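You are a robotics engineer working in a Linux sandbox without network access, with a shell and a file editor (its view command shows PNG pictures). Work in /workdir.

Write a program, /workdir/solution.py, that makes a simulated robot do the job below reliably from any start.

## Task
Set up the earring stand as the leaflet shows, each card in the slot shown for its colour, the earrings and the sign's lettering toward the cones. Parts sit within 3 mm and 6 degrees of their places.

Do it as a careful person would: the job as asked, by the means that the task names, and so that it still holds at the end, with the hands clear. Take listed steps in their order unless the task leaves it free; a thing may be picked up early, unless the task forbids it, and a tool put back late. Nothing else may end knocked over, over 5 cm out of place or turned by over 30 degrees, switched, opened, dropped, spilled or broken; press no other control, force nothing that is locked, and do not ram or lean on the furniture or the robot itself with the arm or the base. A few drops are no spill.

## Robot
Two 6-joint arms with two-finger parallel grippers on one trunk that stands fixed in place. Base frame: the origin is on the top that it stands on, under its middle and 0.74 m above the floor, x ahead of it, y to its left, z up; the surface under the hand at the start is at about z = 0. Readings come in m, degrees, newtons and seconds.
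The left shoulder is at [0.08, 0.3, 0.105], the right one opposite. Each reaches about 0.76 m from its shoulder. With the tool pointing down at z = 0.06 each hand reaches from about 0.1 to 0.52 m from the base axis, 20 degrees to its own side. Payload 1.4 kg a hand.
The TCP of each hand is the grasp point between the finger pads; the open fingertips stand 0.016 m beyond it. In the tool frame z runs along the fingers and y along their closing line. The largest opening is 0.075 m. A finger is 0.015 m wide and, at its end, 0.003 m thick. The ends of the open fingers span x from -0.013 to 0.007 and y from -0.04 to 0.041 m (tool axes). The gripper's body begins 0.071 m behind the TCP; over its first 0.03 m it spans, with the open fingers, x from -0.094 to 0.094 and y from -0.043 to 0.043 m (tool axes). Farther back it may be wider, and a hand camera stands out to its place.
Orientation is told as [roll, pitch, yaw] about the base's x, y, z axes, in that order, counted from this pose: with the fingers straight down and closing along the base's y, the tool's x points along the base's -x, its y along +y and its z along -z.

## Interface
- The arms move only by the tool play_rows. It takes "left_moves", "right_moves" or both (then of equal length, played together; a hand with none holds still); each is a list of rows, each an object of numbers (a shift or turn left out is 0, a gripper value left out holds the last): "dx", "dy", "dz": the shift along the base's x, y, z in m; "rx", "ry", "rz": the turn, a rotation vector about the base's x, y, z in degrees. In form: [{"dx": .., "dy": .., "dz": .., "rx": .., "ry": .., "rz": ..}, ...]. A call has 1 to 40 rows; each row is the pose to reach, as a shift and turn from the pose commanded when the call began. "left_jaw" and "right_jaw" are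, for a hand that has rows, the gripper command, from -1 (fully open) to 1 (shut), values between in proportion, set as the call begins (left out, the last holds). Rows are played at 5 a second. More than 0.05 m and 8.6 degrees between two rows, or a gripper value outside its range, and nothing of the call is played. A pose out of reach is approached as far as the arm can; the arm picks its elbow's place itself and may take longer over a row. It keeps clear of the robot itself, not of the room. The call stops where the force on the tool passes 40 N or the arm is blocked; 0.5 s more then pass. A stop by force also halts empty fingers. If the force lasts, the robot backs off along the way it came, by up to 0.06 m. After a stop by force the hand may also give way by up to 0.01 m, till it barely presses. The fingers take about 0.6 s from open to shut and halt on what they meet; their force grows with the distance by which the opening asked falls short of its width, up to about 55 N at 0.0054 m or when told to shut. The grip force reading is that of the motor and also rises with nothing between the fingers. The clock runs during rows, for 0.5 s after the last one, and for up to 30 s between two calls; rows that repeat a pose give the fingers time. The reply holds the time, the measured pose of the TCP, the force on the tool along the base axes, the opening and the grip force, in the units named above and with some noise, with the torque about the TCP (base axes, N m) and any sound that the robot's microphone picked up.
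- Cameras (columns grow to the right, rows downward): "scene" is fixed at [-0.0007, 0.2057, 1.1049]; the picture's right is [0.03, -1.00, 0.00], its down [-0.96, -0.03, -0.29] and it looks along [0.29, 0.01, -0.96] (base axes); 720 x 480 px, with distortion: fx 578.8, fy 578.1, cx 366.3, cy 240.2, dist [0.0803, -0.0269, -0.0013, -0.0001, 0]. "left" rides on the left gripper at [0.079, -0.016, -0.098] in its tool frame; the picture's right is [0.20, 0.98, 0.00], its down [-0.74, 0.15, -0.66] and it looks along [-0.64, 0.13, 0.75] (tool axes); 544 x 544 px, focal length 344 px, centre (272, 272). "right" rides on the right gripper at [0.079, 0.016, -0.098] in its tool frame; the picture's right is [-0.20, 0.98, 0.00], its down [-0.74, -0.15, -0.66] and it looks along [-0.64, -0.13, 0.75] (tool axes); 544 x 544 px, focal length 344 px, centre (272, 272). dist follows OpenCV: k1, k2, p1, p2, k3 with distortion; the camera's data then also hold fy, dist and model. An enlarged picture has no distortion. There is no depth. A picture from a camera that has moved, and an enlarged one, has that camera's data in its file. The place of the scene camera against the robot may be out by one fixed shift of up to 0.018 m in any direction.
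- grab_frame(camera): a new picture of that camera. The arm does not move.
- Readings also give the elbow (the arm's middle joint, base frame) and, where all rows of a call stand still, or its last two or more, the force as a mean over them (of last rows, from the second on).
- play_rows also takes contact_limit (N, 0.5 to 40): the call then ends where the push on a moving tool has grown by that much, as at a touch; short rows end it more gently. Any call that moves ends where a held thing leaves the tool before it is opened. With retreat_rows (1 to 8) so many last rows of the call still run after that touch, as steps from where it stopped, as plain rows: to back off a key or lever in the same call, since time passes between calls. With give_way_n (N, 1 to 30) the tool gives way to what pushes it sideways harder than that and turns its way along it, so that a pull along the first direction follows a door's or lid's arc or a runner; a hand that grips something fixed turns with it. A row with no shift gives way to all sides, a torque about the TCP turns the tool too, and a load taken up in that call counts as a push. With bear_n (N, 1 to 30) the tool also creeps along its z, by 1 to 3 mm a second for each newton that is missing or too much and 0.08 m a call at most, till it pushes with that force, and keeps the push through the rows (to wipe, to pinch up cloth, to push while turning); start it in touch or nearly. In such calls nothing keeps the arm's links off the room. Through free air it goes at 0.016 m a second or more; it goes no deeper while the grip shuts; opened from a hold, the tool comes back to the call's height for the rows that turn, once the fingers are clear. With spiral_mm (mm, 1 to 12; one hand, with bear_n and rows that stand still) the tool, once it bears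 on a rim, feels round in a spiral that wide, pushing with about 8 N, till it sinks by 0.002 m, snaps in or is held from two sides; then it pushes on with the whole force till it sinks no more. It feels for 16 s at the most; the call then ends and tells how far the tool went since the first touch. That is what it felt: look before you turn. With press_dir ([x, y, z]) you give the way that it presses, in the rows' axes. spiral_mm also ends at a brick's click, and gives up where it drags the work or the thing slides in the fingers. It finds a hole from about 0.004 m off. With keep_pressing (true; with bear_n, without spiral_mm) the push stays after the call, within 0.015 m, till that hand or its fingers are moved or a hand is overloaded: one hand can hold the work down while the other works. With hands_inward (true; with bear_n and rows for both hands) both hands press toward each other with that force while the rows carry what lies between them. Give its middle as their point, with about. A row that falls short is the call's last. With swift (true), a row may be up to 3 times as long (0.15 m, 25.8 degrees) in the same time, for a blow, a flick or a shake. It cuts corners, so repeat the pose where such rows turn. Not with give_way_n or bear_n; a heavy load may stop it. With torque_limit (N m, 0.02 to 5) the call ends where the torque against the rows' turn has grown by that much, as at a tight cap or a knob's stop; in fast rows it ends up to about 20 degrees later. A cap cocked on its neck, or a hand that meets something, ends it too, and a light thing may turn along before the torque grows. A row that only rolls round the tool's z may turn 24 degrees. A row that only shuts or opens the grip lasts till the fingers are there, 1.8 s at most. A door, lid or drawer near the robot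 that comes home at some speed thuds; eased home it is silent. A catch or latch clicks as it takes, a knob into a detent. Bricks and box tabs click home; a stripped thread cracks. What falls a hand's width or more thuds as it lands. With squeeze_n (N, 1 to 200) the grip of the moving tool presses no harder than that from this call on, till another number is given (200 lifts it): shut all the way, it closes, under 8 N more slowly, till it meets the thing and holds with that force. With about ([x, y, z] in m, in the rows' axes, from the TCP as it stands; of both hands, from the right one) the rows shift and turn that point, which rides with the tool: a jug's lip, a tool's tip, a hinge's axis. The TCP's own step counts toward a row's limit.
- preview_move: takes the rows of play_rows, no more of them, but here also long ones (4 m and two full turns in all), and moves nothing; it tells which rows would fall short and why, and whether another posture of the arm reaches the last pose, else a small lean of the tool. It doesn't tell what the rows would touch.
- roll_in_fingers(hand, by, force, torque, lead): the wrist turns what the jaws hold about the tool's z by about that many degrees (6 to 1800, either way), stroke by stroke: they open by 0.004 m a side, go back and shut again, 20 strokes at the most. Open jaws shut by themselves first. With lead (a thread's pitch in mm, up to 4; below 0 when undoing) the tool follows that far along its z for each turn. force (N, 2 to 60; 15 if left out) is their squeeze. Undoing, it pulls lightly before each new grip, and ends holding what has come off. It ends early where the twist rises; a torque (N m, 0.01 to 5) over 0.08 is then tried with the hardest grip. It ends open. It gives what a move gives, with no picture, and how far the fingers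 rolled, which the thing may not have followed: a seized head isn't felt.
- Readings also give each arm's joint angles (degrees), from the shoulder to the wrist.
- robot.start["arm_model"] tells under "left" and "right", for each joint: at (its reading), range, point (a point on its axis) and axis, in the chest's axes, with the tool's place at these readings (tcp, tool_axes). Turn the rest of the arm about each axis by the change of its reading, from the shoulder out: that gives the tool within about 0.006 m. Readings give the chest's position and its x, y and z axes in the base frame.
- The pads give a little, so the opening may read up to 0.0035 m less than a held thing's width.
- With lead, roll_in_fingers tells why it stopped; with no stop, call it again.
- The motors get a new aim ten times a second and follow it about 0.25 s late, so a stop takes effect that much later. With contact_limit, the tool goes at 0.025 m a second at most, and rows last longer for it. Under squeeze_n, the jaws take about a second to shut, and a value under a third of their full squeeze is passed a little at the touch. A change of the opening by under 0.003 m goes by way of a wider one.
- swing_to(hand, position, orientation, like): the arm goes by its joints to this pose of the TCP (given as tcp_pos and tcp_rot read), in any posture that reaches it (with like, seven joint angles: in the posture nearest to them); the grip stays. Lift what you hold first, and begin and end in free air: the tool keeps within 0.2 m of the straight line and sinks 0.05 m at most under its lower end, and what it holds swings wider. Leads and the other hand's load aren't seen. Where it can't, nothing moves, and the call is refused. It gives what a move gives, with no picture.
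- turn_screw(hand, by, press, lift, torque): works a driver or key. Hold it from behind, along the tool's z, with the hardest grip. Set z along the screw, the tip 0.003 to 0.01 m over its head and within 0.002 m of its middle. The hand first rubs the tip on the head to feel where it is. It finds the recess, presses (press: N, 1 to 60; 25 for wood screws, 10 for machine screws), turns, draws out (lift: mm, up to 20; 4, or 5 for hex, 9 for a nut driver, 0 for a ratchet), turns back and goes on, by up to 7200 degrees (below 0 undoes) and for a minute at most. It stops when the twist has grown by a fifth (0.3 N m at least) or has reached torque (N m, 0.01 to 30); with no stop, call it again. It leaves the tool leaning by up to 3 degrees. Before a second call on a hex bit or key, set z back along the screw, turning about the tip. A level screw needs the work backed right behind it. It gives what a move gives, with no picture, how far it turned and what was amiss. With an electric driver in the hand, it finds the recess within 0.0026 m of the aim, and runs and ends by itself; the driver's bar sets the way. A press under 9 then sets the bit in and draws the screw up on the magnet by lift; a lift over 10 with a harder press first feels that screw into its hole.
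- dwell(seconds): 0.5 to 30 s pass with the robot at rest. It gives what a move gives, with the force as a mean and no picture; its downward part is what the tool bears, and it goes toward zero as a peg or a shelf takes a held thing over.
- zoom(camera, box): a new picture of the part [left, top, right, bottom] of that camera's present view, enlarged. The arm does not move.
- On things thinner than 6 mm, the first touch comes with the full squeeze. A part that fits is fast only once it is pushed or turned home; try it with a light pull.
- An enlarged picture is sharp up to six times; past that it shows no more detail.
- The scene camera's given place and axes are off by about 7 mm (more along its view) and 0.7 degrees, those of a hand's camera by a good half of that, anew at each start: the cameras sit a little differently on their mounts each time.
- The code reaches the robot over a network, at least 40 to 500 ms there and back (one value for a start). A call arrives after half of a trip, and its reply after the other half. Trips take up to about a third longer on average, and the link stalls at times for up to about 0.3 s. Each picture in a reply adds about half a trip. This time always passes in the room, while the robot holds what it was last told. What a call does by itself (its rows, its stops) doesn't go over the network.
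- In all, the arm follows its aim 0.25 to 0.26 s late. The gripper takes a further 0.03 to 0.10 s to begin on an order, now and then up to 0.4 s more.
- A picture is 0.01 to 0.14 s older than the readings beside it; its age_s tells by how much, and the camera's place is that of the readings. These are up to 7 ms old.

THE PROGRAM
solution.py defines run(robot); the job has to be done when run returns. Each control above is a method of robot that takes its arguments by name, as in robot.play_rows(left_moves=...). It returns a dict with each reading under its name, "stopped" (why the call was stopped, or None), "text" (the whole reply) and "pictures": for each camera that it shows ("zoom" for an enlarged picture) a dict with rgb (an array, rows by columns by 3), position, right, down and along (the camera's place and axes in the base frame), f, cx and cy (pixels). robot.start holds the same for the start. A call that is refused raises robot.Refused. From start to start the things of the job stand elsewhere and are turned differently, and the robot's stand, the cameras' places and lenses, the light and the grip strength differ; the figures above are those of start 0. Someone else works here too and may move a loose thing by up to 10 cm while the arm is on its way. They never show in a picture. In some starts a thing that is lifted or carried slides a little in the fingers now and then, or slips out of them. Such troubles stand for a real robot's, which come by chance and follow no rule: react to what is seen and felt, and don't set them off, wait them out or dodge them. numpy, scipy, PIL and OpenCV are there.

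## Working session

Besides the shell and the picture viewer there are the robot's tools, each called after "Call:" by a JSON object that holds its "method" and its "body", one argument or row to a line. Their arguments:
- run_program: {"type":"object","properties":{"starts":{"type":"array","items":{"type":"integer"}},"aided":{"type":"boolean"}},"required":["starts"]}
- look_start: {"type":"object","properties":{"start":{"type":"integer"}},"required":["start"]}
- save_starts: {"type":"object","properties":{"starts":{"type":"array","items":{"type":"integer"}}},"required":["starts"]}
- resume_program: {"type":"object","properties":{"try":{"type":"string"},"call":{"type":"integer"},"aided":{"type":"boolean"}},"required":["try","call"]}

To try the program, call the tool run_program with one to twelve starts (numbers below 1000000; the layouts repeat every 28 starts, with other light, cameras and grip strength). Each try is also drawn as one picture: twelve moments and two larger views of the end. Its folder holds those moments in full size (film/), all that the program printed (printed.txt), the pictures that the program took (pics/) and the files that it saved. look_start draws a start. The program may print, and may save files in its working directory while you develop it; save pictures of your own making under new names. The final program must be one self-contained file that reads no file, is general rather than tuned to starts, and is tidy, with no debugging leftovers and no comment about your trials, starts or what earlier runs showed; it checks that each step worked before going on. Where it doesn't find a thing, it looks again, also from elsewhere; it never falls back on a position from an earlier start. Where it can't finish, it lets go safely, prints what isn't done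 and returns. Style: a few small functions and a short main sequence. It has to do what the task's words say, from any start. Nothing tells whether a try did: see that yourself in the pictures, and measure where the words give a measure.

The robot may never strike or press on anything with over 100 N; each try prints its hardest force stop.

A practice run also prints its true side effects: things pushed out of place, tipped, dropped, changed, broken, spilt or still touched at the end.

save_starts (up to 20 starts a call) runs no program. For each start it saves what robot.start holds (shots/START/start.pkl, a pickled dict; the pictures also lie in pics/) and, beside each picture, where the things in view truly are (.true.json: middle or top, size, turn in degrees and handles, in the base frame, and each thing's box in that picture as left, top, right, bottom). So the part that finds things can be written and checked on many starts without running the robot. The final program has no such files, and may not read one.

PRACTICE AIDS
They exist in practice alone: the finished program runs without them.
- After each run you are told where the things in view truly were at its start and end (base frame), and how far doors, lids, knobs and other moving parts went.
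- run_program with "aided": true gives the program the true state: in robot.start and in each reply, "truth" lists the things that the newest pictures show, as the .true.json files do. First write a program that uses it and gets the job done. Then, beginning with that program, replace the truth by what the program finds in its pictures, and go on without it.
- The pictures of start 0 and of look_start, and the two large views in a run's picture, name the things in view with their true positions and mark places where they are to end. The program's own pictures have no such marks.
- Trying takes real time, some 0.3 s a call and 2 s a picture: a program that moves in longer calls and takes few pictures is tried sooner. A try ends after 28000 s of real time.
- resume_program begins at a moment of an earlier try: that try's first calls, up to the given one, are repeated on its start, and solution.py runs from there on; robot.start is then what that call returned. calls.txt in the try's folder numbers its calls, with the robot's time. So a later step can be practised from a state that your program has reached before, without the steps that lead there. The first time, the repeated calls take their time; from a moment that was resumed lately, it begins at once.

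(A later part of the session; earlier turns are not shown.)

```bash
cd /workdir/src; cat p5_plan.py p6_bench.py
```

```text
# ---------------------------------------------------------------- planning

Grip = namedtuple("Grip", "pose width cost")
Way = namedtuple("Way", "cost path gap floor")
LINKS = len(LINK_SPHERES)
JOINT_REACH = np.array([0.35, 0.35, 0.3, 0.22, 0.17, 0.1]) * RAD
BERTH, OPEN, FAR = 0.014, 0.022, 0.04
BACKING = shift(z=[0, -0.015, -0.035, -0.06])
REACHES = np.cumsum(np.linspace(0.003, 0.009, 16))


def gauge(bench, arm, load=None, skip=()):
    """A function that tells for postures how far the arm, with a load of points in the tool's axes, keeps from all else."""
    things = [(thing.shape, inv(thing.pose()).astype(np.float32)) for thing in bench.placed() + [bench.fence]
              if thing.parent is not arm and thing not in skip]
    others, widths = bench.other(arm).spheres()

    def clearance(q, opening=None):
        middles, radii = arm.spheres(q, opening, load)
        middles, radii = middles.astype(np.float32), radii.astype(np.float32)
        gaps = (norm(middles[:, LINKS:, None] - middles[:, None, :6], axis=-1) - radii[LINKS:, None] - radii[:6]).min((1, 2))
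        points, sizes = middles[:, 2:].reshape(-1, 3), np.tile(radii[2:], len(q))
        rows, owners = np.ascontiguousarray(points.T), np.arange(len(points)) // (len(radii) - 2)
        gaps = np.minimum.reduce([np.minimum(2 * (gaps - 0.016), FAR)] + [norm((q - posture) * JOINT_REACH, axis=1) / 2 - 0.005 for posture in arm.barred])
        for shape, back in things:
            local = back[:3, :3] @ rows + back[:3, 3:]
            outside = np.maximum(np.float32(shape.low[:, None]) - local, local - np.float32(shape.high[:, None])).max(0)
            near = np.flatnonzero((outside - sizes).reshape(len(q), len(radii) - 2) < gaps[:, None])
            if len(near):
                np.minimum.at(gaps, owners[near], shape.distance(local[:, near].T) - sizes[near])
        if bench.other(arm) not in skip:
            near = np.flatnonzero((cdist(points, others[:LINKS]).min(1) < 0.16) | (norm(points - others[LINKS:].mean(0), axis=1) < 0.25))
            np.minimum.at(gaps, owners[near], (cdist(points[near], others) - widths).min(1) - sizes[near])
        return gaps

    return clearance


def lazy_route(costs, verify, patience):
    """The cheapest chain from node 0 to node 1, where verify gives a link's true cost once it is needed."""
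    verified = set()
    for _ in range(patience):
        before = dijkstra(costs, indices=0, return_predecessors=True)[1]
        if before[1] < 0:
            return None
        chain = [1]
        while chain[0]:
            chain.insert(0, before[chain[0]])
        links = [link for link in zip(chain, chain[1:]) if link not in verified]
        if not links:
            return chain
        for link in links:
            costs[link] = verify(*link)
            verified.add(link)
    return None


def straight(a, b):
    """Postures on the way between two, a few millimetres apart."""
    return np.linspace(a, b, int(norm((b - a) * JOINT_REACH) / 0.007) + 2)


def random_postures(count):
    return rng.uniform([-110, -75, 30, -70, -75, -112], [110, 60, 165, 85, 75, 112], (count, 6))


def exits(clearance, arm, q, count=40):
    """Short ways from a posture out into the open, the best first; they are made of straight moves of the tool."""
    def rank(cost, gap):
        return cost - 30 * np.minimum(gap, OPEN) - (gap > OPEN)

    gap = clearance(q[None])[0]
    ways = [Way(0, q[None], gap, min(gap - 0.001, 0.7 * gap, BERTH))]
    for stage in range(5):
        if stage and sum(way.gap > OPEN for way in ways) > 2:
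            break
        for way in sorted(ways, key=lambda way: rank(way.cost * rng.random(), way.gap) - 0.01 * stage * len(way.path) * rng.random())[:3]:
            T, moves = arm.frames(way.path[-1])[-1], rng.normal(size=(count, 6)) * rng.random((count, 1)) * [1, 1, 1, 3, 3, 3]
            share = rng.random(count)
            moves[:5], share[:5] = 0, np.linspace(0, 1, 5)
            moves[:, :3] += np.outer(share, [0, 0, 1]) - np.outer(1 - share, T[:3, 2])
            moves /= norm(moves * [1, 1, 1, 0.1, 0.1, 0.1], axis=1, keepdims=True)
            steps = (moves[:, None] * REACHES[:, None]).reshape(-1, 6)
            lines = arm.solve(shift(*T[:3, 3]) @ twist(steps) @ shift(*-T[:3, 3]) @ T)
            gaps, k = np.full(len(lines), -1.0), joint_room(lines) > min(1, joint_room(q))
            gaps[k] = clearance(lines[k])
            for line, row in zip(lines.reshape(count, -1, 6), gaps.reshape(count, -1)):
                gained = np.maximum.accumulate(row.clip(None, OPEN))
                free = np.logical_and.accumulate(row >= np.maximum(way.floor, np.minimum(gained / 2, gained - 0.0005)))
                lengths = norm(np.diff(np.vstack([way.path[-1:], line[free]]), axis=0) * JOINT_REACH, axis=1)
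                costs = way.cost + np.cumsum(lengths * hardship(row[free]))
                if free.any() and lengths.max() < 0.05:
                    ways += [Way(costs[end], np.vstack([way.path, line[:end + 1]]), row[end], max(way.floor, min(row[end] / 2, row[end] - 0.0005, OPEN / 2)))
                             for end in {np.argmin(rank(costs * weight, row[free])) for weight in (1, -0.1 * (row[free].max() < OPEN) + 0.001)}]
    return sorted(ways, key=lambda way: rank(way.cost, way.gap))[:25]


def hardship(gaps):
    return 0.06 / (np.maximum(gaps, 0) + 0.003)


def load_points(arm):
    return arm.load and apply(inv(arm.pose()) @ arm.load.pose(), arm.load.kind.filling)


def find_path(bench, arm, goal):
    """Postures from the present one to the goal that keep clear of everything, and their clearances."""
    clearance = gauge(bench, arm, load_points(arm))
    direct = straight(arm.q, goal)
    gaps = clearance(direct)
    if gaps[-1] < -0.001:
        raise Trouble("the goal is blocked")
    if gaps.min() > 0.025 or len(direct) < 14 and gaps.min() > gaps[[0, -1]].min() - 0.0007:
        return direct, gaps
    ways = [exits(clearance, arm, q) for q in (arm.q, goal)]
    doors = ways[0] + ways[1]

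    def verify(i, j):
        if i == 0 or j == 1:
            return costs[i, j]
        way = straight(nodes[i], nodes[j])
        needed = np.minimum(0.8 * room[[i, j]] + 0.2 * cdist(way * JOINT_REACH, scaled[[i, j]]), BERTH).min(1)
        for k in (slice(len(way) % 5, None, 5), slice(None))[len(way) < 12:]:
            gaps = clearance(way[k])
            if (gaps < needed[k]).any():
                away = norm(scaled - way[k][np.argmin(gaps - needed[k])] * JOINT_REACH, axis=1)
                costs[:] += 0.4 * np.exp((lengths - away - away[:, None]) / 0.012)
                return np.inf
        return lengths[i, j] * hardship(gaps).mean() + 0.01

    for count in (50, 200):
        blend = arm.q + rng.random((2 * count, 1)) * (goal - arm.q)
        blend += rng.random((2 * count, 1)) * (random_postures(2 * count) * [0, 1, 1, 1, 1, 1] + blend * [1, 0, 0, 0, 0, 0] - blend)
        raised = arm.solve(shift(z=np.linspace(0.03, 0.2, 8))[:, None] @ arm.frames(np.array([way[0][1][-1] for way in ways]))[-1])
        nodes = np.vstack([raised.reshape(-1, 6), blend, random_postures(count)])
        nodes = nodes[joint_room(nodes) > 1]
        nodes = np.vstack([arm.q, goal, *[door[1][-1] for door in doors], nodes[clearance(nodes) > OPEN]])
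        scaled, room = nodes * JOINT_REACH, clearance(nodes)
        lengths = cdist(scaled, scaled)
        costs = lengths * (1.5 + lengths) + lengths.clip(0, 0.1) * (hardship(room) + hardship(room)[:, None]) + 0.01
        costs[:2], costs[:, :2] = np.inf, np.inf
        costs[0, 2:2 + len(ways[0])] = [door[0] + 0.001 for door in ways[0]]
        costs[2 + len(ways[0]):2 + len(doors), 1] = [door[0] + 0.001 for door in ways[1]]
        chain = lazy_route(costs, verify, 6 * count)
        if chain:
            path = np.vstack([doors[chain[1] - 2][1]] + [straight(nodes[i], nodes[j])[1:] for i, j in zip(chain[1:], chain[2:-1])]
                             + [doors[chain[-2] - 2][1][-2::-1]])
            return path, clearance(path)
    raise Trouble("no free way was found")


def grips(shape, *groups):
    """All ways to hold a shape, from groups of (closing axis, width, cost, points to close on, how far the TCP stays back)."""
    turns = (rot("y", np.arange(0, 360, 15))[:, None] @ rot("z", [0, 180]) @ DOWN).reshape(-1, 4, 4)
    hand, found = hand_spheres(1), []
    for axes, width, cost, points, back in groups:
        spheres = apply(BACKING, hand[:, :3] + hand[:, 4:] * [0, (width + 3) * MM, 0])
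        for point in np.array(points) * MM:
            poses = shift(*point) @ axes @ turns @ shift(z=-back * MM)
            for stage in spheres:
                gaps = shape.distance(apply(poses, stage).reshape(-1, 3)).reshape(-1, len(hand)) - hand[:, 3]
                poses = poses[gaps.min(1) > MM]
            found += [(pose, width * MM, cost + 8 * norm(point - shape.middle)) for pose in poses]
    return Grip(*map(np.array, zip(*found)))


def pose_costs(bench, arm, part, grip, poses, rise):
    """How awkward it is to hold the part at these poses by these grips and to raise it from there."""
    tools = poses @ grip.pose
    q = arm.solve(np.array([tools, shift(z=rise) @ tools, tools @ shift(z=-0.04)]))
    room = np.minimum(joint_room(q), np.nan_to_num(q[..., 2]) - 22)
    costs = np.where(room[:2].min(0) > 2, np.clip(12 - room[:2].min(0), 0, None) / 4 + (room[2] < 2), np.inf)
    clearance = gauge(bench, arm, skip=(part, bench.other(arm)))
    for which, weight in ((0, 1), (1, 0.5), (2, 0.5)):
        k = np.flatnonzero(np.isfinite(costs) & (room[which] > 0))
        if len(k):
            gaps = clearance(q[which, k], grip.width[k] + 0.008)
            if not which:
                shut = clearance(q[0, k], grip.width[k])
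                gaps = np.minimum(gaps, shut - 0.0015 * (shut < gaps - 0.0005))
            costs[k] += weight * np.clip(0.014 - gaps, 0, None) / 0.006
            costs[k[gaps < 0.0015]] += 3 if which == 2 else np.inf
    return costs


def sight_costs(arm, part, grip):
    """How badly the hand's own camera sees the part's mating points with these grips."""
    points = apply(inv(grip.pose @ arm.camera.pivot), part.kind.mates)
    slopes = points[..., :2] / np.maximum(points[..., 2:], 1e-3)
    return 1.5 * ((abs(slopes) > 0.72).any(-1) | (slopes[..., 1] > 0.25)).mean(-1)


def seat_costs(bench, arm, part, grip, seats):
    """For each grip the cost of its best way into one of the seats, and the seat and the part's pose in it."""
    best, choice = np.full(len(grip.pose), np.inf), [None] * len(grip.pose)
    for seat in seats:
        for turn, extra in part.kind.turns:
            k = np.flatnonzero(best > extra)
            costs = extra + pose_costs(bench, arm, part, pick(grip, k), bench.plinth.pose() @ seat.pose @ turn, part.kind.rise)
            for i, cost in zip(k, costs):
                if cost < best[i]:
                    best[i], choice[i] = cost, (seat, turn)
    slant = 1 + grip.pose[:, 2, 2]
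    return best + 2 * slant + sight_costs(arm, part, grip), choice


def failure_costs(arm, part, grip):
    """A cost for grips like those that have gone wrong before."""
    return sum(4 * np.exp(-norm(change(pose, grip.pose) / [0.03, 0.03, 0.03, 0.7, 0.7, 0.7], axis=1))
               for hand, pose in part.failures if hand is arm)


def pick(grip, which):
    return Grip(*[column[which] for column in grip])


def hands_gap(giver, held, taker, wanted, every=1):
    """The gap between a hand that holds a part and one that comes for it, for each pair of grips."""
    a = apply(held.pose, giver.hand_points(held.width + 0.008))[..., ::every, :]
    b = apply(wanted.pose, taker.hand_points(wanted.width + 0.008))[..., ::every, :]
    radii = giver.hand[::every, 3, None] + taker.hand[::every, 3]
    return np.array([(cdist(b.reshape(-1, 3), one).reshape(len(b), -1, len(one)) - radii.T).min((1, 2)) for one in a])


def meeting(bench, part, giver, held, wanted):
    """A posture in which the giver can pass the part to the other hand's grip, and its cost."""
    taker = bench.other(giver)
    leaving, coming = [Grip(grip.pose @ BACKING, np.full(len(BACKING), grip.width + 0.008), 0) for grip in (held, wanted)]
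    gaps = hands_gap(giver, leaving, taker, coming)
    if min(gaps[0].min(), gaps[:, 0].min()) < 0.005:
        return None, np.inf
    own, tools = giver.offers
    tools = tools @ inv(held.pose) @ wanted.pose
    k = np.flatnonzero(joint_room(joint_angles(taker.side, tools)) > 5)
    own, tools = own[k], tools[k]
    other, back = taker.solve(tools), taker.solve(tools @ shift(z=-0.045))
    room = np.minimum.reduce([joint_room(own), joint_room(other), joint_room(back), np.nan_to_num(other[:, 2]) - 25])
    for i in [i for i in np.argsort(-room)[:12] if room[i] > 5]:
        load = apply(inv(held.pose), part.kind.filling)
        skip = part, giver, taker
        (a, ra), (b, rb) = giver.spheres(own[i], held.width), taker.spheres(other[i], wanted.width)
        between = cdist(a, b) - ra[:, None] - rb
        gap = min(between[:LINKS].min(), between[:, :LINKS].min(), (cdist(apply(giver.frames(own[i])[-1], load), b) - rb)[:, :LINKS].min(),
                  gauge(bench, giver, load, skip)(own[[i]], held.width)[0],
                  gauge(bench, taker, None, skip)(np.array([other[i], back[i]]), wanted.width + 0.02).min())
        if gap > 0.02:
            return own[i], max(15 - room[i], 0) / 10 + max(0.02 - between.min(), 0) / 0.02
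    return None, np.inf


Step = namedtuple("Step", "arm grip meeting")


def plan_route(bench, part, seats):
    """The grips by which the part gets from where it is into a seat: the steps, the seat and the cost."""
    every, holder = part.kind.grips, part.parent if part.parent in bench.arms else None
    nodes, starts, ends, choices = [], [], [], []
    for arm in bench.arms:
        grip = every
        if arm is holder:
            grip = Grip(*map(np.concatenate, zip(every, pick(Grip(inv(part.pose()) @ arm.pose(), np.array(arm.width), np.array(0)), None))))
        start, bad = np.full(len(grip.pose), np.inf), failure_costs(arm, part, grip)
        if arm is holder:
            start[-1] = 0
        elif not holder:
            start = pose_costs(bench, arm, part, grip, part.pose(), part.lift) + grip.cost + bad
        end, choice = seat_costs(bench, arm, part, grip, seats)
        end += bad
        luck = 3 * rng.random(len(start))
        keep = np.unique(np.r_[[np.argmin(start + end)], np.argsort(start + luck)[:50],
                               np.argsort(end + grip.cost + luck)[:50], np.argsort(grip.cost + luck)[:50]])
        nodes.append(pick(grip, keep))
        starts.append(start[keep])
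        ends.append(end[keep])
        choices += [choice[i] for i in keep]
    steps = [None, None] + [(arm, pick(grip, i)) for arm, grip in zip(bench.arms, nodes) for i in range(len(grip.pose))]
    costs, split = np.full((len(steps),) * 2, np.inf), 2 + len(starts[0])
    costs[0, 2:], costs[2:, 1] = np.concatenate(starts) + 0.01, np.concatenate(ends) + 0.01
    if (costs[0] + costs[:, 1]).min() > 8:
        passing = np.where(hands_gap(bench.arms[0], nodes[0], bench.arms[1], nodes[1], 4) > 0.008, 7.0, np.inf)
        costs[2:split, split:], costs[split:, 2:split] = passing + nodes[1].cost, passing.T + nodes[0].cost
    meetings = {}

    def verify(i, j):
        if i == 0 or j == 1:
            return costs[i, j]
        meetings[i, j], extra = meeting(bench, part, steps[i][0], steps[i][1], steps[j][1])
        return costs[i, j] + extra - 1

    chain = lazy_route(costs, verify, 600)
    if not chain:
        return None, None, np.inf
    route = [Step(*steps[j], meetings.get((i, j))) for i, j in zip(chain, chain[1:-1])]
    return route, choices[chain[-2] - 2], sum(costs[link] for link in zip(chain, chain[1:]))


# ---------------------------------------------------------------- the bench

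class Kind:
    """What all parts of a sort have in common: their grips, and how they go into a seat."""

    def __init__(self, shape, holds, mates, depth, turns, play, rub=(1.5, 4, 1.5, 6), tip=0):
        self.filling, self.grips = shape.filling(0.014), grips(shape, *holds)
        self.mates, self.depth, self.rise = np.array(mates) * MM, depth * MM, (depth + 5) * MM
        self.turns, self.play, self.rub, self.tip = turns, np.array(play), rub, tip


def part_kinds():
    x, y, z = rot("z", 90), EYE, rot("x", 90)
    side_points = [(0, 48, h) for h in (152, 130, 108)] + [(0, 52, 85), (0, 52, 55), (0, 52, 25), (0, 30, 78), (0, 10, 70),
                                                           (0, -6, 78), (0, -6, 52), (0, -38, 24), (0, -54, 26), (0, 0, -6)]
    along = range(-100, 101, 20)
    card_points = [(a, 0, h) for a in (-16, 0, 16) for h in (62, 2)] + [(a, 0, h) for a in (-22, 22) for h in (57, 9)]
    leans = [(EYE, 0), (rot("x", 4), 1), (rot("x", -4), 1)]
    return {
        "side": Kind(SIDE, [(x, 6, 0, side_points, 0)], [(0, -47.5, -15), (0, 42.5, -15)], 15, [(EYE, 0)],
                     (0.4, 0.7, 0.3, 0.3, 1, 0.4), (4, 6, 8), 5),
        "rail": Kind(RAIL, [(y, 22, 0, [(a, 0, h) for a in along for h in (21, 5)], 0),
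                            (z, 26, 2, [(a, b, 13) for a in along for b in (-8, 8)], 0)],
                     [(a, 0, 0) for a in SIDE_X], 15, [(EYE, 0), (rot("z", 180), 0)], (0.8, 0.6, 0.5, 1, 0.2, 0.3)),
        "card": Kind(CARDS["red"], [(y, 1.5, 0, card_points, 0),
                                    (x, 48, 3, [(0, b, h) for b in (-11, 0, 11) for h in (20, 40, 58)], 0),
                                    (z, 64, 4, [(0, b, 32) for b in (-12, 12)], 0)],
                     [(-24, 0, 0), (24, 0, 0)], 12, leans, (1, 0.7, 0.5, 4, 0.4, 1)),
        "sign": Kind(SIGN, [(y, 4, 0, [(a, 0, h) for a in range(-120, 121, 20) for h in (40, 8)], 0),
                            (z, 48, 3, [(a, b, 24) for a in along for b in (-11, 0, 11)], 0)],
                     [(a, 0, 0) for a in SIDE_X], 20, [(EYE, 0)], (0.8, 0.5, 0.5, 2, 0.2, 0.3)),
        "cone": Kind(CONE, [(rot("z", a), 28, back / 15, [(0, 0, 10)], back) for a in range(10, 180, 20) for back in (4, 8, 12)],
                     [(0, 0, 0)], 14, [(rot("z", a), 0) for a in range(0, 360, 20)], (1, 1, 0.3, 0.5, 0.5, 0)),
    }


FIXTURES = Shape((None, [lathe([(60, 0), (60, 60), (32, 110)])] + [box((15, 105), span(y, 204), (0, 14)) for y in (-300, 300)]))
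FLAT = Guess(EYE, (8, 8, 0.05, 0.02, 0.02, 3))
RAIL_RESTS = [Guess(EYE, (5, 5, 3, 1.5, 1.5, 2))]
CONE_RESTS = [Guess(EYE, (4, 4, 2, 0.3, 0.3, 0)), Guess(shift(z=0.016) @ rot("x", 104), (4, 4, 2, 3, 3, 8))]


class Bench:
    """The robot and the things before it."""

    def __init__(self, robot):
        self.robot, self.belief, self.things = robot, Belief(), []
        self.arms = [Arm(self.belief, name, robot.start) for name in ("left", "right")]
        for arm in self.arms:
            q = random_postures(120000)
            tools = joint_frames(arm.side, q)[-1]
            near = (abs(tools[:, :3, 3] - [0.3, 0, 0.27]) < [0.15, 0.16, 0.15]).all(1)
            arm.offers = q[near], tools[near]
        self.overview = robot.start["pictures"]["scene"]
        self.camera = Thing(self.belief, "scene").put(None, camera_pose(self.overview), (9, 9, 13, 0.7, 0.7, 0.7))
        self.fence = Thing(self.belief, "fence").put(None, EYE, np.zeros(6))
        self.table = self.add("table", TABLE).put(None, EYE, np.zeros(6))
        self.add("fixtures", FIXTURES).put(None, EYE, np.zeros(6))
        self.plinth = self.add("plinth", PLINTH, [FLAT])
        self.card_board, self.part_board, self.leaflet = [
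            self.add(name, shape, [FLAT], headings=(-130, -50))
            for name, shape in (("card board", CARD_BOARD), ("part board", PART_BOARD), ("leaflet", LEAFLET))]
        kinds = part_kinds()
        self.sides, self.rails, self.cones = [
            [self.add(name, shape, rests, kinds[name]) for _ in range(2)]
            for name, shape, rests in (("side", SIDE, []), ("rail", RAIL, RAIL_RESTS), ("cone", CONE, CONE_RESTS))]
        self.sign = self.add("sign", SIGN, [], kinds["sign"])
        self.cards = {colour: self.add(colour + " card", shape, [], kinds["card"]) for colour, shape in CARDS.items()}
        self.parts = [thing for thing in self.things if thing.kind]
        self.stock_racks()

    def add(self, name, shape, rests=(), kind=None, headings=(-360, 360)):
        thing = Thing(self.belief, name, shape)
        thing.rests, thing.kind, thing.headings = rests, kind, headings
        thing.lift, thing.seat, thing.failures, thing.trusted = 0.018, None, [], False
        self.things.append(thing)
        return thing

    def stock_racks(self):
        """Expects the parts in the slots of the boards' racks."""
        for side, x in zip(self.sides, (-0.075, 0.069)):
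            side.put(self.part_board, shift(x, 0.109, 0.027) @ rot("z", 90), (0.5, 2.5, 0.4, 0.3, 1.5, 0.5)).lift = 0.021
        self.sign.put(self.part_board, shift(0, 0.039, 0.009), (1.5, 0.7, 0.3, 2, 0.2, 0.5))
        for card, place in zip(self.cards.values(), box(CARD_X, (-5, 75), [12]) * MM):
            card.put(self.card_board, shift(*place), (1, 1, 0.3, 4, 0.3, 1))

    def placed(self):
        return [thing for thing in self.things if thing.found()]

    def other(self, arm):
        return self.arms[arm is self.arms[0]]
```

```bash
cd /workdir/src; cat p7_act.py p9_job.py
```

```text
# ---------------------------------------------------------------- moving

def play(bench, arm, poses, **options):
    """Sends the tool through these poses, given as the motors would read them."""
    while poses:
        rows = change(arm.aim, np.array(poses[:40])) / [1, 1, 1, RAD, RAD, RAD]
        rows = rows[np.logical_and.accumulate(norm(rows[:, 3:], axis=1) < 150)]
        moves = [dict(zip(("dx", "dy", "dz", "rx", "ry", "rz"), map(float, row))) for row in rows]
        try:
            reply = bench.robot.play_rows(**{arm.name + "_moves": moves}, **options)
        except bench.robot.Refused as refusal:
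            raise Trouble(f"a move was refused: {refusal}")
        for each in bench.arms:
            each.read(reply)
        arm.aim, poses = poses[len(rows) - 1], poses[len(rows):]
        short = "out of reach" in reply["text"]
        if short or reply["stopped"]:
            arm.aim = arm.reading
            arm.barred += [arm.q] * short
            raise Trouble(f"the {arm.name} arm was stopped: {reply['stopped'] or 'out of reach'}")


def drive(bench, arm, postures, touching=False):
    """Goes through postures, leading each joint by as much as its friction has been found to hold it back."""
    lean, commands = np.zeros(6), []
    if joint_room(postures).min() < -1.5:
        raise Trouble("the goal is out of reach")
    for before, posture in zip([arm.q, *postures], postures):
        lean = np.clip(lean + (posture - before) / 0.12, -1, 1)
        commands.append(posture + arm.bias + arm.friction * lean)
    poses = list(joint_frames(arm.side, np.array(commands))[-1])
    play(bench, arm, line(arm.aim, poses[0], 0.04) + poses[1:])
    if not touching and arm.q[2] < 140:
        short = np.clip(postures[-1] - arm.q, -0.7, 0.7)
        arm.bias += 0.3 * short
        arm.friction = np.clip(arm.friction + 0.1 * short * lean, 0.05, 0.8)


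def set_jaws(bench, arm, opening, **options):
    play(bench, arm, [arm.aim], **{arm.name + "_jaw": float(np.clip(1 - 2 * opening / FULL_OPENING, -1, 1))}, **options)


def follow(bench, arm, path, gaps):
    """Goes along a path of postures, slowly at its ends and where it is narrow."""
    lengths = norm(np.diff(path, axis=0) * JOINT_REACH, axis=1) + 1e-6
    run = np.cumsum(lengths)
    stride = np.clip(np.r_[0.008, gaps[1:-1], 0.008], 0.006, 0.04)[1:]
    stride = (stride + 0.35 * abs(run[:, None] - run)).min(1).clip(None, 0.01 + 0.5 * run)
    tools = joint_frames(arm.side, path)[-1]
    steps = change(tools[:-1], tools[1:])
    effort = np.maximum.reduce([lengths / stride, norm(steps[:, :3], axis=1) / 0.04, norm(steps[:, 3:], axis=1) / (7 * RAD)])
    clock = np.r_[0, np.cumsum(effort)]
    ticks = np.linspace(0, clock[-1], int(clock[-1]) + 2)[1:]
    drive(bench, arm, np.transpose([np.interp(ticks, clock, joint) for joint in path.T]))


def line(A, B, stride):
    step = change(A, B)
    count = int(max(norm(step[:3]) / stride, norm(step[3:]) / min(5 * stride, 8 * RAD))) + 1
    return [changed(A, step * (i + 1) / count) for i in range(count)]


def travel(bench, arm, goal, short=0.0):
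    """Goes to a posture by a free way, or stops that much short of it."""
    if joint_room(goal) < 0:
        raise Trouble("the goal is out of reach")
    path, gaps = find_path(bench, arm, goal)
    k = norm((path - goal) * JOINT_REACH, axis=1) >= short
    count = np.flatnonzero(k)[-1] + 1 if k.any() else 0
    if count > 1:
        follow(bench, arm, path[:count], gaps[:count])


def glide(bench, arm, T, touching=False):
    """Moves the tool slowly and straight to pose T."""
    drive(bench, arm, arm.solve(np.array(line(arm.pose(), T, 0.006))), touching)


def off_by(A, B, points):
    return apply(A, points) - apply(B, points)


def settle(bench, arm, T, points, within, tries=4):
    """Corrects until these points of the tool are within so much of where pose T has them."""
    for _ in range(tries):
        error = norm(off_by(arm.pose(), T, points) * [1, 1, 0.4], axis=1).max()
        if error < within:
            break
        glide(bench, arm, T)
    return norm(off_by(arm.pose(), T, points), axis=1).max()


def step_back(bench, arm):
    """Takes the hand a little way from what it is near."""
    clearance = gauge(bench, arm, load_points(arm))
    path = exits(clearance, arm, arm.q)[0].path
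    if len(path) > 1:
        follow(bench, arm, path, clearance(path))


def park(bench, arm, points=None):
    """Folds the arm up: so that the scene camera sees these points, or else far from the stand."""
    q = np.array([[arm.side * heading, *fold, 0, 0] for heading in range(-60, 91, 15) for fold in ((-70, 150, 20), (-25, 85, 70))], float)
    costs = abs(q[:, 0]) / 2000 - 20 * gauge(bench, arm, load_points(arm), bench.arms[:2 * (points is None)])(q) + 0.1 * (q[:, 1] > -50)
    if points is None:
        costs -= norm(arm.frames(q)[-1][:, :2, 3] - bench.plinth.pose()[:2, 3], axis=1).clip(0, 0.5) - (q[:, 0] * arm.side < -30)
    else:
        middles, radii = arm.spheres(q)
        costs += [2 * behind(bench.camera.pose()[:3, 3], each, radii + 0.01, points).mean() for each in middles]
        costs -= 0.15 * (norm(q - arm.q, axis=1) < 10)
    if norm(q[costs.argmin()] - arm.q) > 10:
        travel(bench, arm, q[costs.argmin()])


# ---------------------------------------------------------------- handling a part

Seat = namedtuple("Seat", "pose supports")
FINGERTIPS = np.array([[0, 0, 0.016], [-0.02, 0, -0.01]])


def best_opening(bench, arm, q, width):
    """The opening around a part that leaves the fingers most room."""
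    openings = np.minimum(width + np.array([0.005, 0.008, 0.012, 0.018, 0.026]), FULL_OPENING)
    gaps = gauge(bench, arm, skip=bench.arms + [arm.load])(np.tile(q, (len(openings), 1)), openings)
    return openings[np.argmax(np.minimum(gaps, (openings - width) / 2) + 0.05 * openings)]


def expect(bench, view, *things):
    """Corrects the belief by a picture, which must not show that one of these things has gone."""
    match = observe(bench, view, *things)
    for thing in things:
        if match.get(thing, 1) < (0.45 if thing.parent else GOOD_MATCH) and not thing.trusted:
            raise Trouble(f"the {thing.name} isn't where it was")


def holds(arm, width):
    return max(width - 0.005, 0.0002) < arm.opening < width + 0.003


def take(bench, part, arm, grip):
    """Closes the hand on the part, wherever that is."""
    def goal():
        return part.pose() @ grip.pose

    set_jaws(bench, arm, best_opening(bench, arm, arm.solve(goal()), grip.width))
    lookout = arm.solve(goal() @ shift(y=-0.028 * arm.side, z=-0.055))
    if joint_room(lookout) > 2 and gauge(bench, arm)(lookout[None])[0] > 0.012:
        travel(bench, arm, lookout)
    else:
        travel(bench, arm, arm.solve(goal()), short=0.06)
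    expect(bench, hand_view(bench, arm), part)
    travel(bench, arm, arm.solve(goal()))
    if not part.parent:
        expect(bench, hand_view(bench, arm), part)
    if settle(bench, arm, goal(), FINGERTIPS, 0.0012, 3) > 0.005:
        raise Trouble(f"the hand didn't get to the {part.name}")
    off = change(EYE, inv(arm.pose()) @ goal()) * [1, 0, 1, 0, 1, 0]
    part.trusted = False
    set_jaws(bench, arm, 0, squeeze_n=40)
    if not holds(arm, grip.width):
        raise Trouble(f"the hand missed the {part.name}")
    part.put(arm, twist(off), (1, 0.4, 1, 0.7, 1.5, 0.7), inv(grip.pose))
    arm.load, arm.width = part, grip.width


def let_go(bench, arm):
    opening = best_opening(bench, arm, arm.q, max(arm.opening, arm.width))
    arm.load = None
    set_jaws(bench, arm, opening)
    step_back(bench, arm)


def pick_up(bench, part, step):
    park(bench, bench.other(step.arm))
    take(bench, part, step.arm, step.grip)
    glide(bench, step.arm, shift(z=part.lift) @ step.arm.pose())
    observe(bench, hand_view(bench, step.arm), part)


def hand_over(bench, part, step):
    giver = part.parent
    travel(bench, giver, step.meeting)
    part.doubt((0.7, 0.1, 0.7, 0.2, 1, 0.2))
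    take(bench, part, step.arm, step.grip)
    let_go(bench, giver)
    park(bench, giver)


def seat_pose(bench, part, seat):
    """Where the part belongs, given how its supports truly stand."""
    pose = bench.plinth.pose() @ seat.pose
    if not seat.supports:
        return pose
    mates = apply(pose, part.kind.mates)
    moves = np.array([apply(thing.pose() @ inv(thing.frame() @ thing.rest), mate[None])[0] - mate for thing, mate in zip(seat.supports, mates)])
    across = mates[1] - mates[0]
    return changed(pose, np.r_[moves.mean(0), np.cross(across, moves[1] - moves[0]) / (across @ across)])


def tipping(mates, degrees):
    """Raises the second of two mating points about the first."""
    axis = np.cross(mates[-1] - mates[0], [0, 0, 1])
    return changed(shift(*mates[0]), np.r_[0, 0, 0, axis / (norm(axis) + 1e-9) * degrees * RAD]) @ shift(*-mates[0])


def insert(bench, part, seat, turn):
    """Rubs the held part into its seat in small circles; a long tab goes in corner first."""
    arm, kind = part.parent, part.kind
    mates = apply(inv(arm.pose()) @ part.pose(), kind.mates)

    def tool(height, aside=(0, 0), tip=0, inward=0):
        lean = shift(*inward * (corners[-1] - corners[0])) @ tipping(corners, tip)
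        return shift(z=height) @ seat_pose(bench, part, seat) @ shift(*aside) @ lean @ turn @ inv(part.pose()) @ arm.pose()

    def heights():
        return off_by(part.pose(), seat_pose(bench, part, seat) @ turn, kind.mates)[:, 2]

    def look():
        observe(bench, hand_view(bench, arm), part)
        expect(bench, scene_view(bench, part.middle(), 0.17), bench.plinth)

    def rub(rim, radius, tip):
        t = np.linspace(0, 1, 24 if radius > 2 else 10 if radius > 1 else 5)
        angles = np.arange(len(t)) + rng.random() * 7
        circle = np.c_[np.cos(angles), np.sin(angles) * (1 - 0.13 * tip)] * np.interp(t, [0, 0.15, 0.55, 0.8, 1], [0, 1, 1, 0.3, 0])[:, None]
        poses = [tool(max(rim - np.interp(u, [0, 0.15, 0.6, 1], [-1, 2, 6, 8]) * MM, -0.004), radius * MM * aside,
                      tip * np.interp(u, [0.7, 0.9], [1, 0]), tip / 100 * np.interp(u, [0.5, 0.7, 0.9, 1], [1, -1, -1, 0]))
                 for u, aside in zip(t, circle)]
        drive(bench, arm, arm.solve(np.array(poses)), touching=True)
        return heights().mean() < rim - 0.0045

    corners = kind.mates[np.argsort(norm(mates, axis=1))]
    if joint_room(arm.solve(tool(kind.rise, tip=kind.tip))) < 3:
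        corners = corners[::-1]
    travel(bench, arm, arm.solve(tool(kind.rise)), short=0.025)
    part.doubt((0.7, 0.1, 0.7, 0.2, 1, 0.2))
    look()
    travel(bench, arm, arm.solve(tool(kind.rise, tip=kind.tip, inward=kind.tip / 100)))
    rim = kind.depth
    for attempt in range(8):
        if attempt % 2 == 0:
            look()
        settle(bench, arm, tool(rim + 0.004, tip=kind.tip, inward=kind.tip / 100), mates, 0.001, 2)
        sinking = rub(rim, kind.rub[attempt % len(kind.rub)], kind.tip)
        while sinking and heights().max() > 0.001:
            sinking = rub(heights().mean(), 1, 0)
        part.doubt((0.7, 0.1, 0.7, 0.2, 1, 0.2))
        if heights().max() < 0.0025:
            observe(bench, hand_view(bench, arm), part)
            if heights().max() < 0.004:
                return
        rim = kind.depth if kind.tip else min(kind.depth, heights().max() + 0.002)
        glide(bench, arm, shift(z=rim + 0.004 - heights().mean()) @ arm.pose(), touching=True)
    raise Trouble(f"the {part.name} didn't go in")


def set_down(bench, part, seat, turn):
    arm = part.parent
    insert(bench, part, seat, turn)
    part.put(bench.plinth, seat.pose, part.kind.play)
    part.seat, part.lift = seat, part.kind.rise
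    let_go(bench, arm)
    match = observe(bench, hand_view(bench, arm), part).get(part, 0)
    if not (match > 0.75 or inspect(bench, part)) or not in_seat(bench, part):
        part.seat = None
        raise Trouble(f"the {part.name} doesn't sit in its place")


def in_seat(bench, part):
    return norm(off_by(part.pose(), seat_pose(bench, part, part.seat), part.kind.mates), axis=1).max() < 0.003


# ---------------------------------------------------------------- the job

def relocate(bench, thing):
    """Makes sure of a thing's place, and looks for it if it has gone."""
    if thing.found():
        thing.last = thing.middle()
        thing.trusted = inspect(bench, thing) and norm(thing.middle() - thing.last) < 0.005
        if thing.trusted:
            return
    thing.pivot, thing.lift = None, 0.018
    search(bench, [thing], thing.last, 0.1, 0.17 + 0.4 * norm(thing.shape.high - thing.shape.low))


def recover(bench, part):
    """Brings the hands and the belief back into a known state after trouble."""
    for arm in bench.arms:
        if arm.load and not holds(arm, arm.width):
            arm.load = None
            if part.parent is arm:
                part.last, part.pivot = part.middle(), None
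        if not arm.load or arm.load.parent is not arm:
            let_go(bench, arm)
    for arm in sorted(bench.arms, key=lambda arm: bool(arm.load)):
        park(bench, arm)
    if observe(bench, scene_view(bench, bench.plinth.middle(), 0.25), bench.plinth).get(bench.plinth, 0) < 0.75:
        relocate(bench, bench.plinth)
    if part.parent not in bench.arms or not part.found():
        relocate(bench, part)


def mount(bench, options):
    """Puts one of these parts into one of the seats that go with it."""
    held = [option for option in options if option[0].parent in bench.arms and option[0].found()]
    plans = []
    for part, seats in held or sorted(options, key=lambda option: len(option[0].failures)):
        if part.found():
            plans.append((*plan_route(bench, part, seats), part))
            if plans[-1][2] < (5 if len(options) < 3 else 20):
                break
    route, choice, _, part = min(plans, key=lambda plan: plan[2], default=(None, None, None, options[0][0]))
    step = None
    try:
        if not route:
            raise Trouble(f"no way to its place was found for the {part.name}")
        step = route[0]
        if not held:
            pick_up(bench, part, step)
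        for step in route[1:]:
            hand_over(bench, part, step)
        set_down(bench, part, *choice)
    except Trouble:
        part.failures += [(step.arm, step.grip.pose)] if step else []
        recover(bench, part)
        raise


def leaflet_steps(bench):
    """The steps that the leaflet shows, each as its parts with the seats that they may take."""
    def shared(parts, seats):
        return [(part, seats) for part in parts]

    yield shared(bench.sides, [Seat(shift(x * MM, 0.0225, 0.022), ()) for x in SIDE_X])
    sides = sorted(bench.sides, key=lambda side: side.pivot[0, 3])
    for y, z in ((-0.0155, 0.047), (0.0325, 0.097)):
        yield shared(bench.rails, [Seat(shift(0, y, z), sides)])
    rails = sorted(bench.rails, key=lambda rail: -rail.pivot[2, 3])
    for rail, colours in zip(rails, (("yellow", "blue", "orange", "black"), ("red", "white", "green", "pink"))):
        yield [(bench.cards[colour], [Seat(rail.pivot @ shift(x * MM, 0, 0.014), [rail, rail])]) for colour, x in zip(colours, CARD_X)]
    yield [(bench.sign, [Seat(shift(0, 0.0705, 0.1795), sides)])]
    yield shared(bench.cones, [Seat(shift(x * MM, -0.066, 0.022), ()) for x in PEG_X])


def open_options(bench, step):
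    taken = {id(part.seat) for part in bench.parts}
    options = [(part, [seat for seat in seats if id(seat) not in taken]) for part, seats in step if not part.seat]
    return [option for option in options if option[1]]


def carry_out(bench, step):
    troubles = 0
    while open_options(bench, step):
        try:
            mount(bench, open_options(bench, step))
        except Trouble as trouble:
            print("Trying again:", trouble)
            troubles += 1
            if troubles > 8:
                raise


def run(robot):
    bench = Bench(robot)
    try:
        survey(bench)
        for step in leaflet_steps(bench):
            carry_out(bench, step)
        for arm in bench.arms:
            park(bench, arm)
    except Trouble as trouble:
        print("Giving up:", trouble)
    missing = [part.name for part in bench.parts if not part.seat]
    print("Not done: " + ", ".join(missing) if missing else "The stand is set up.")
```

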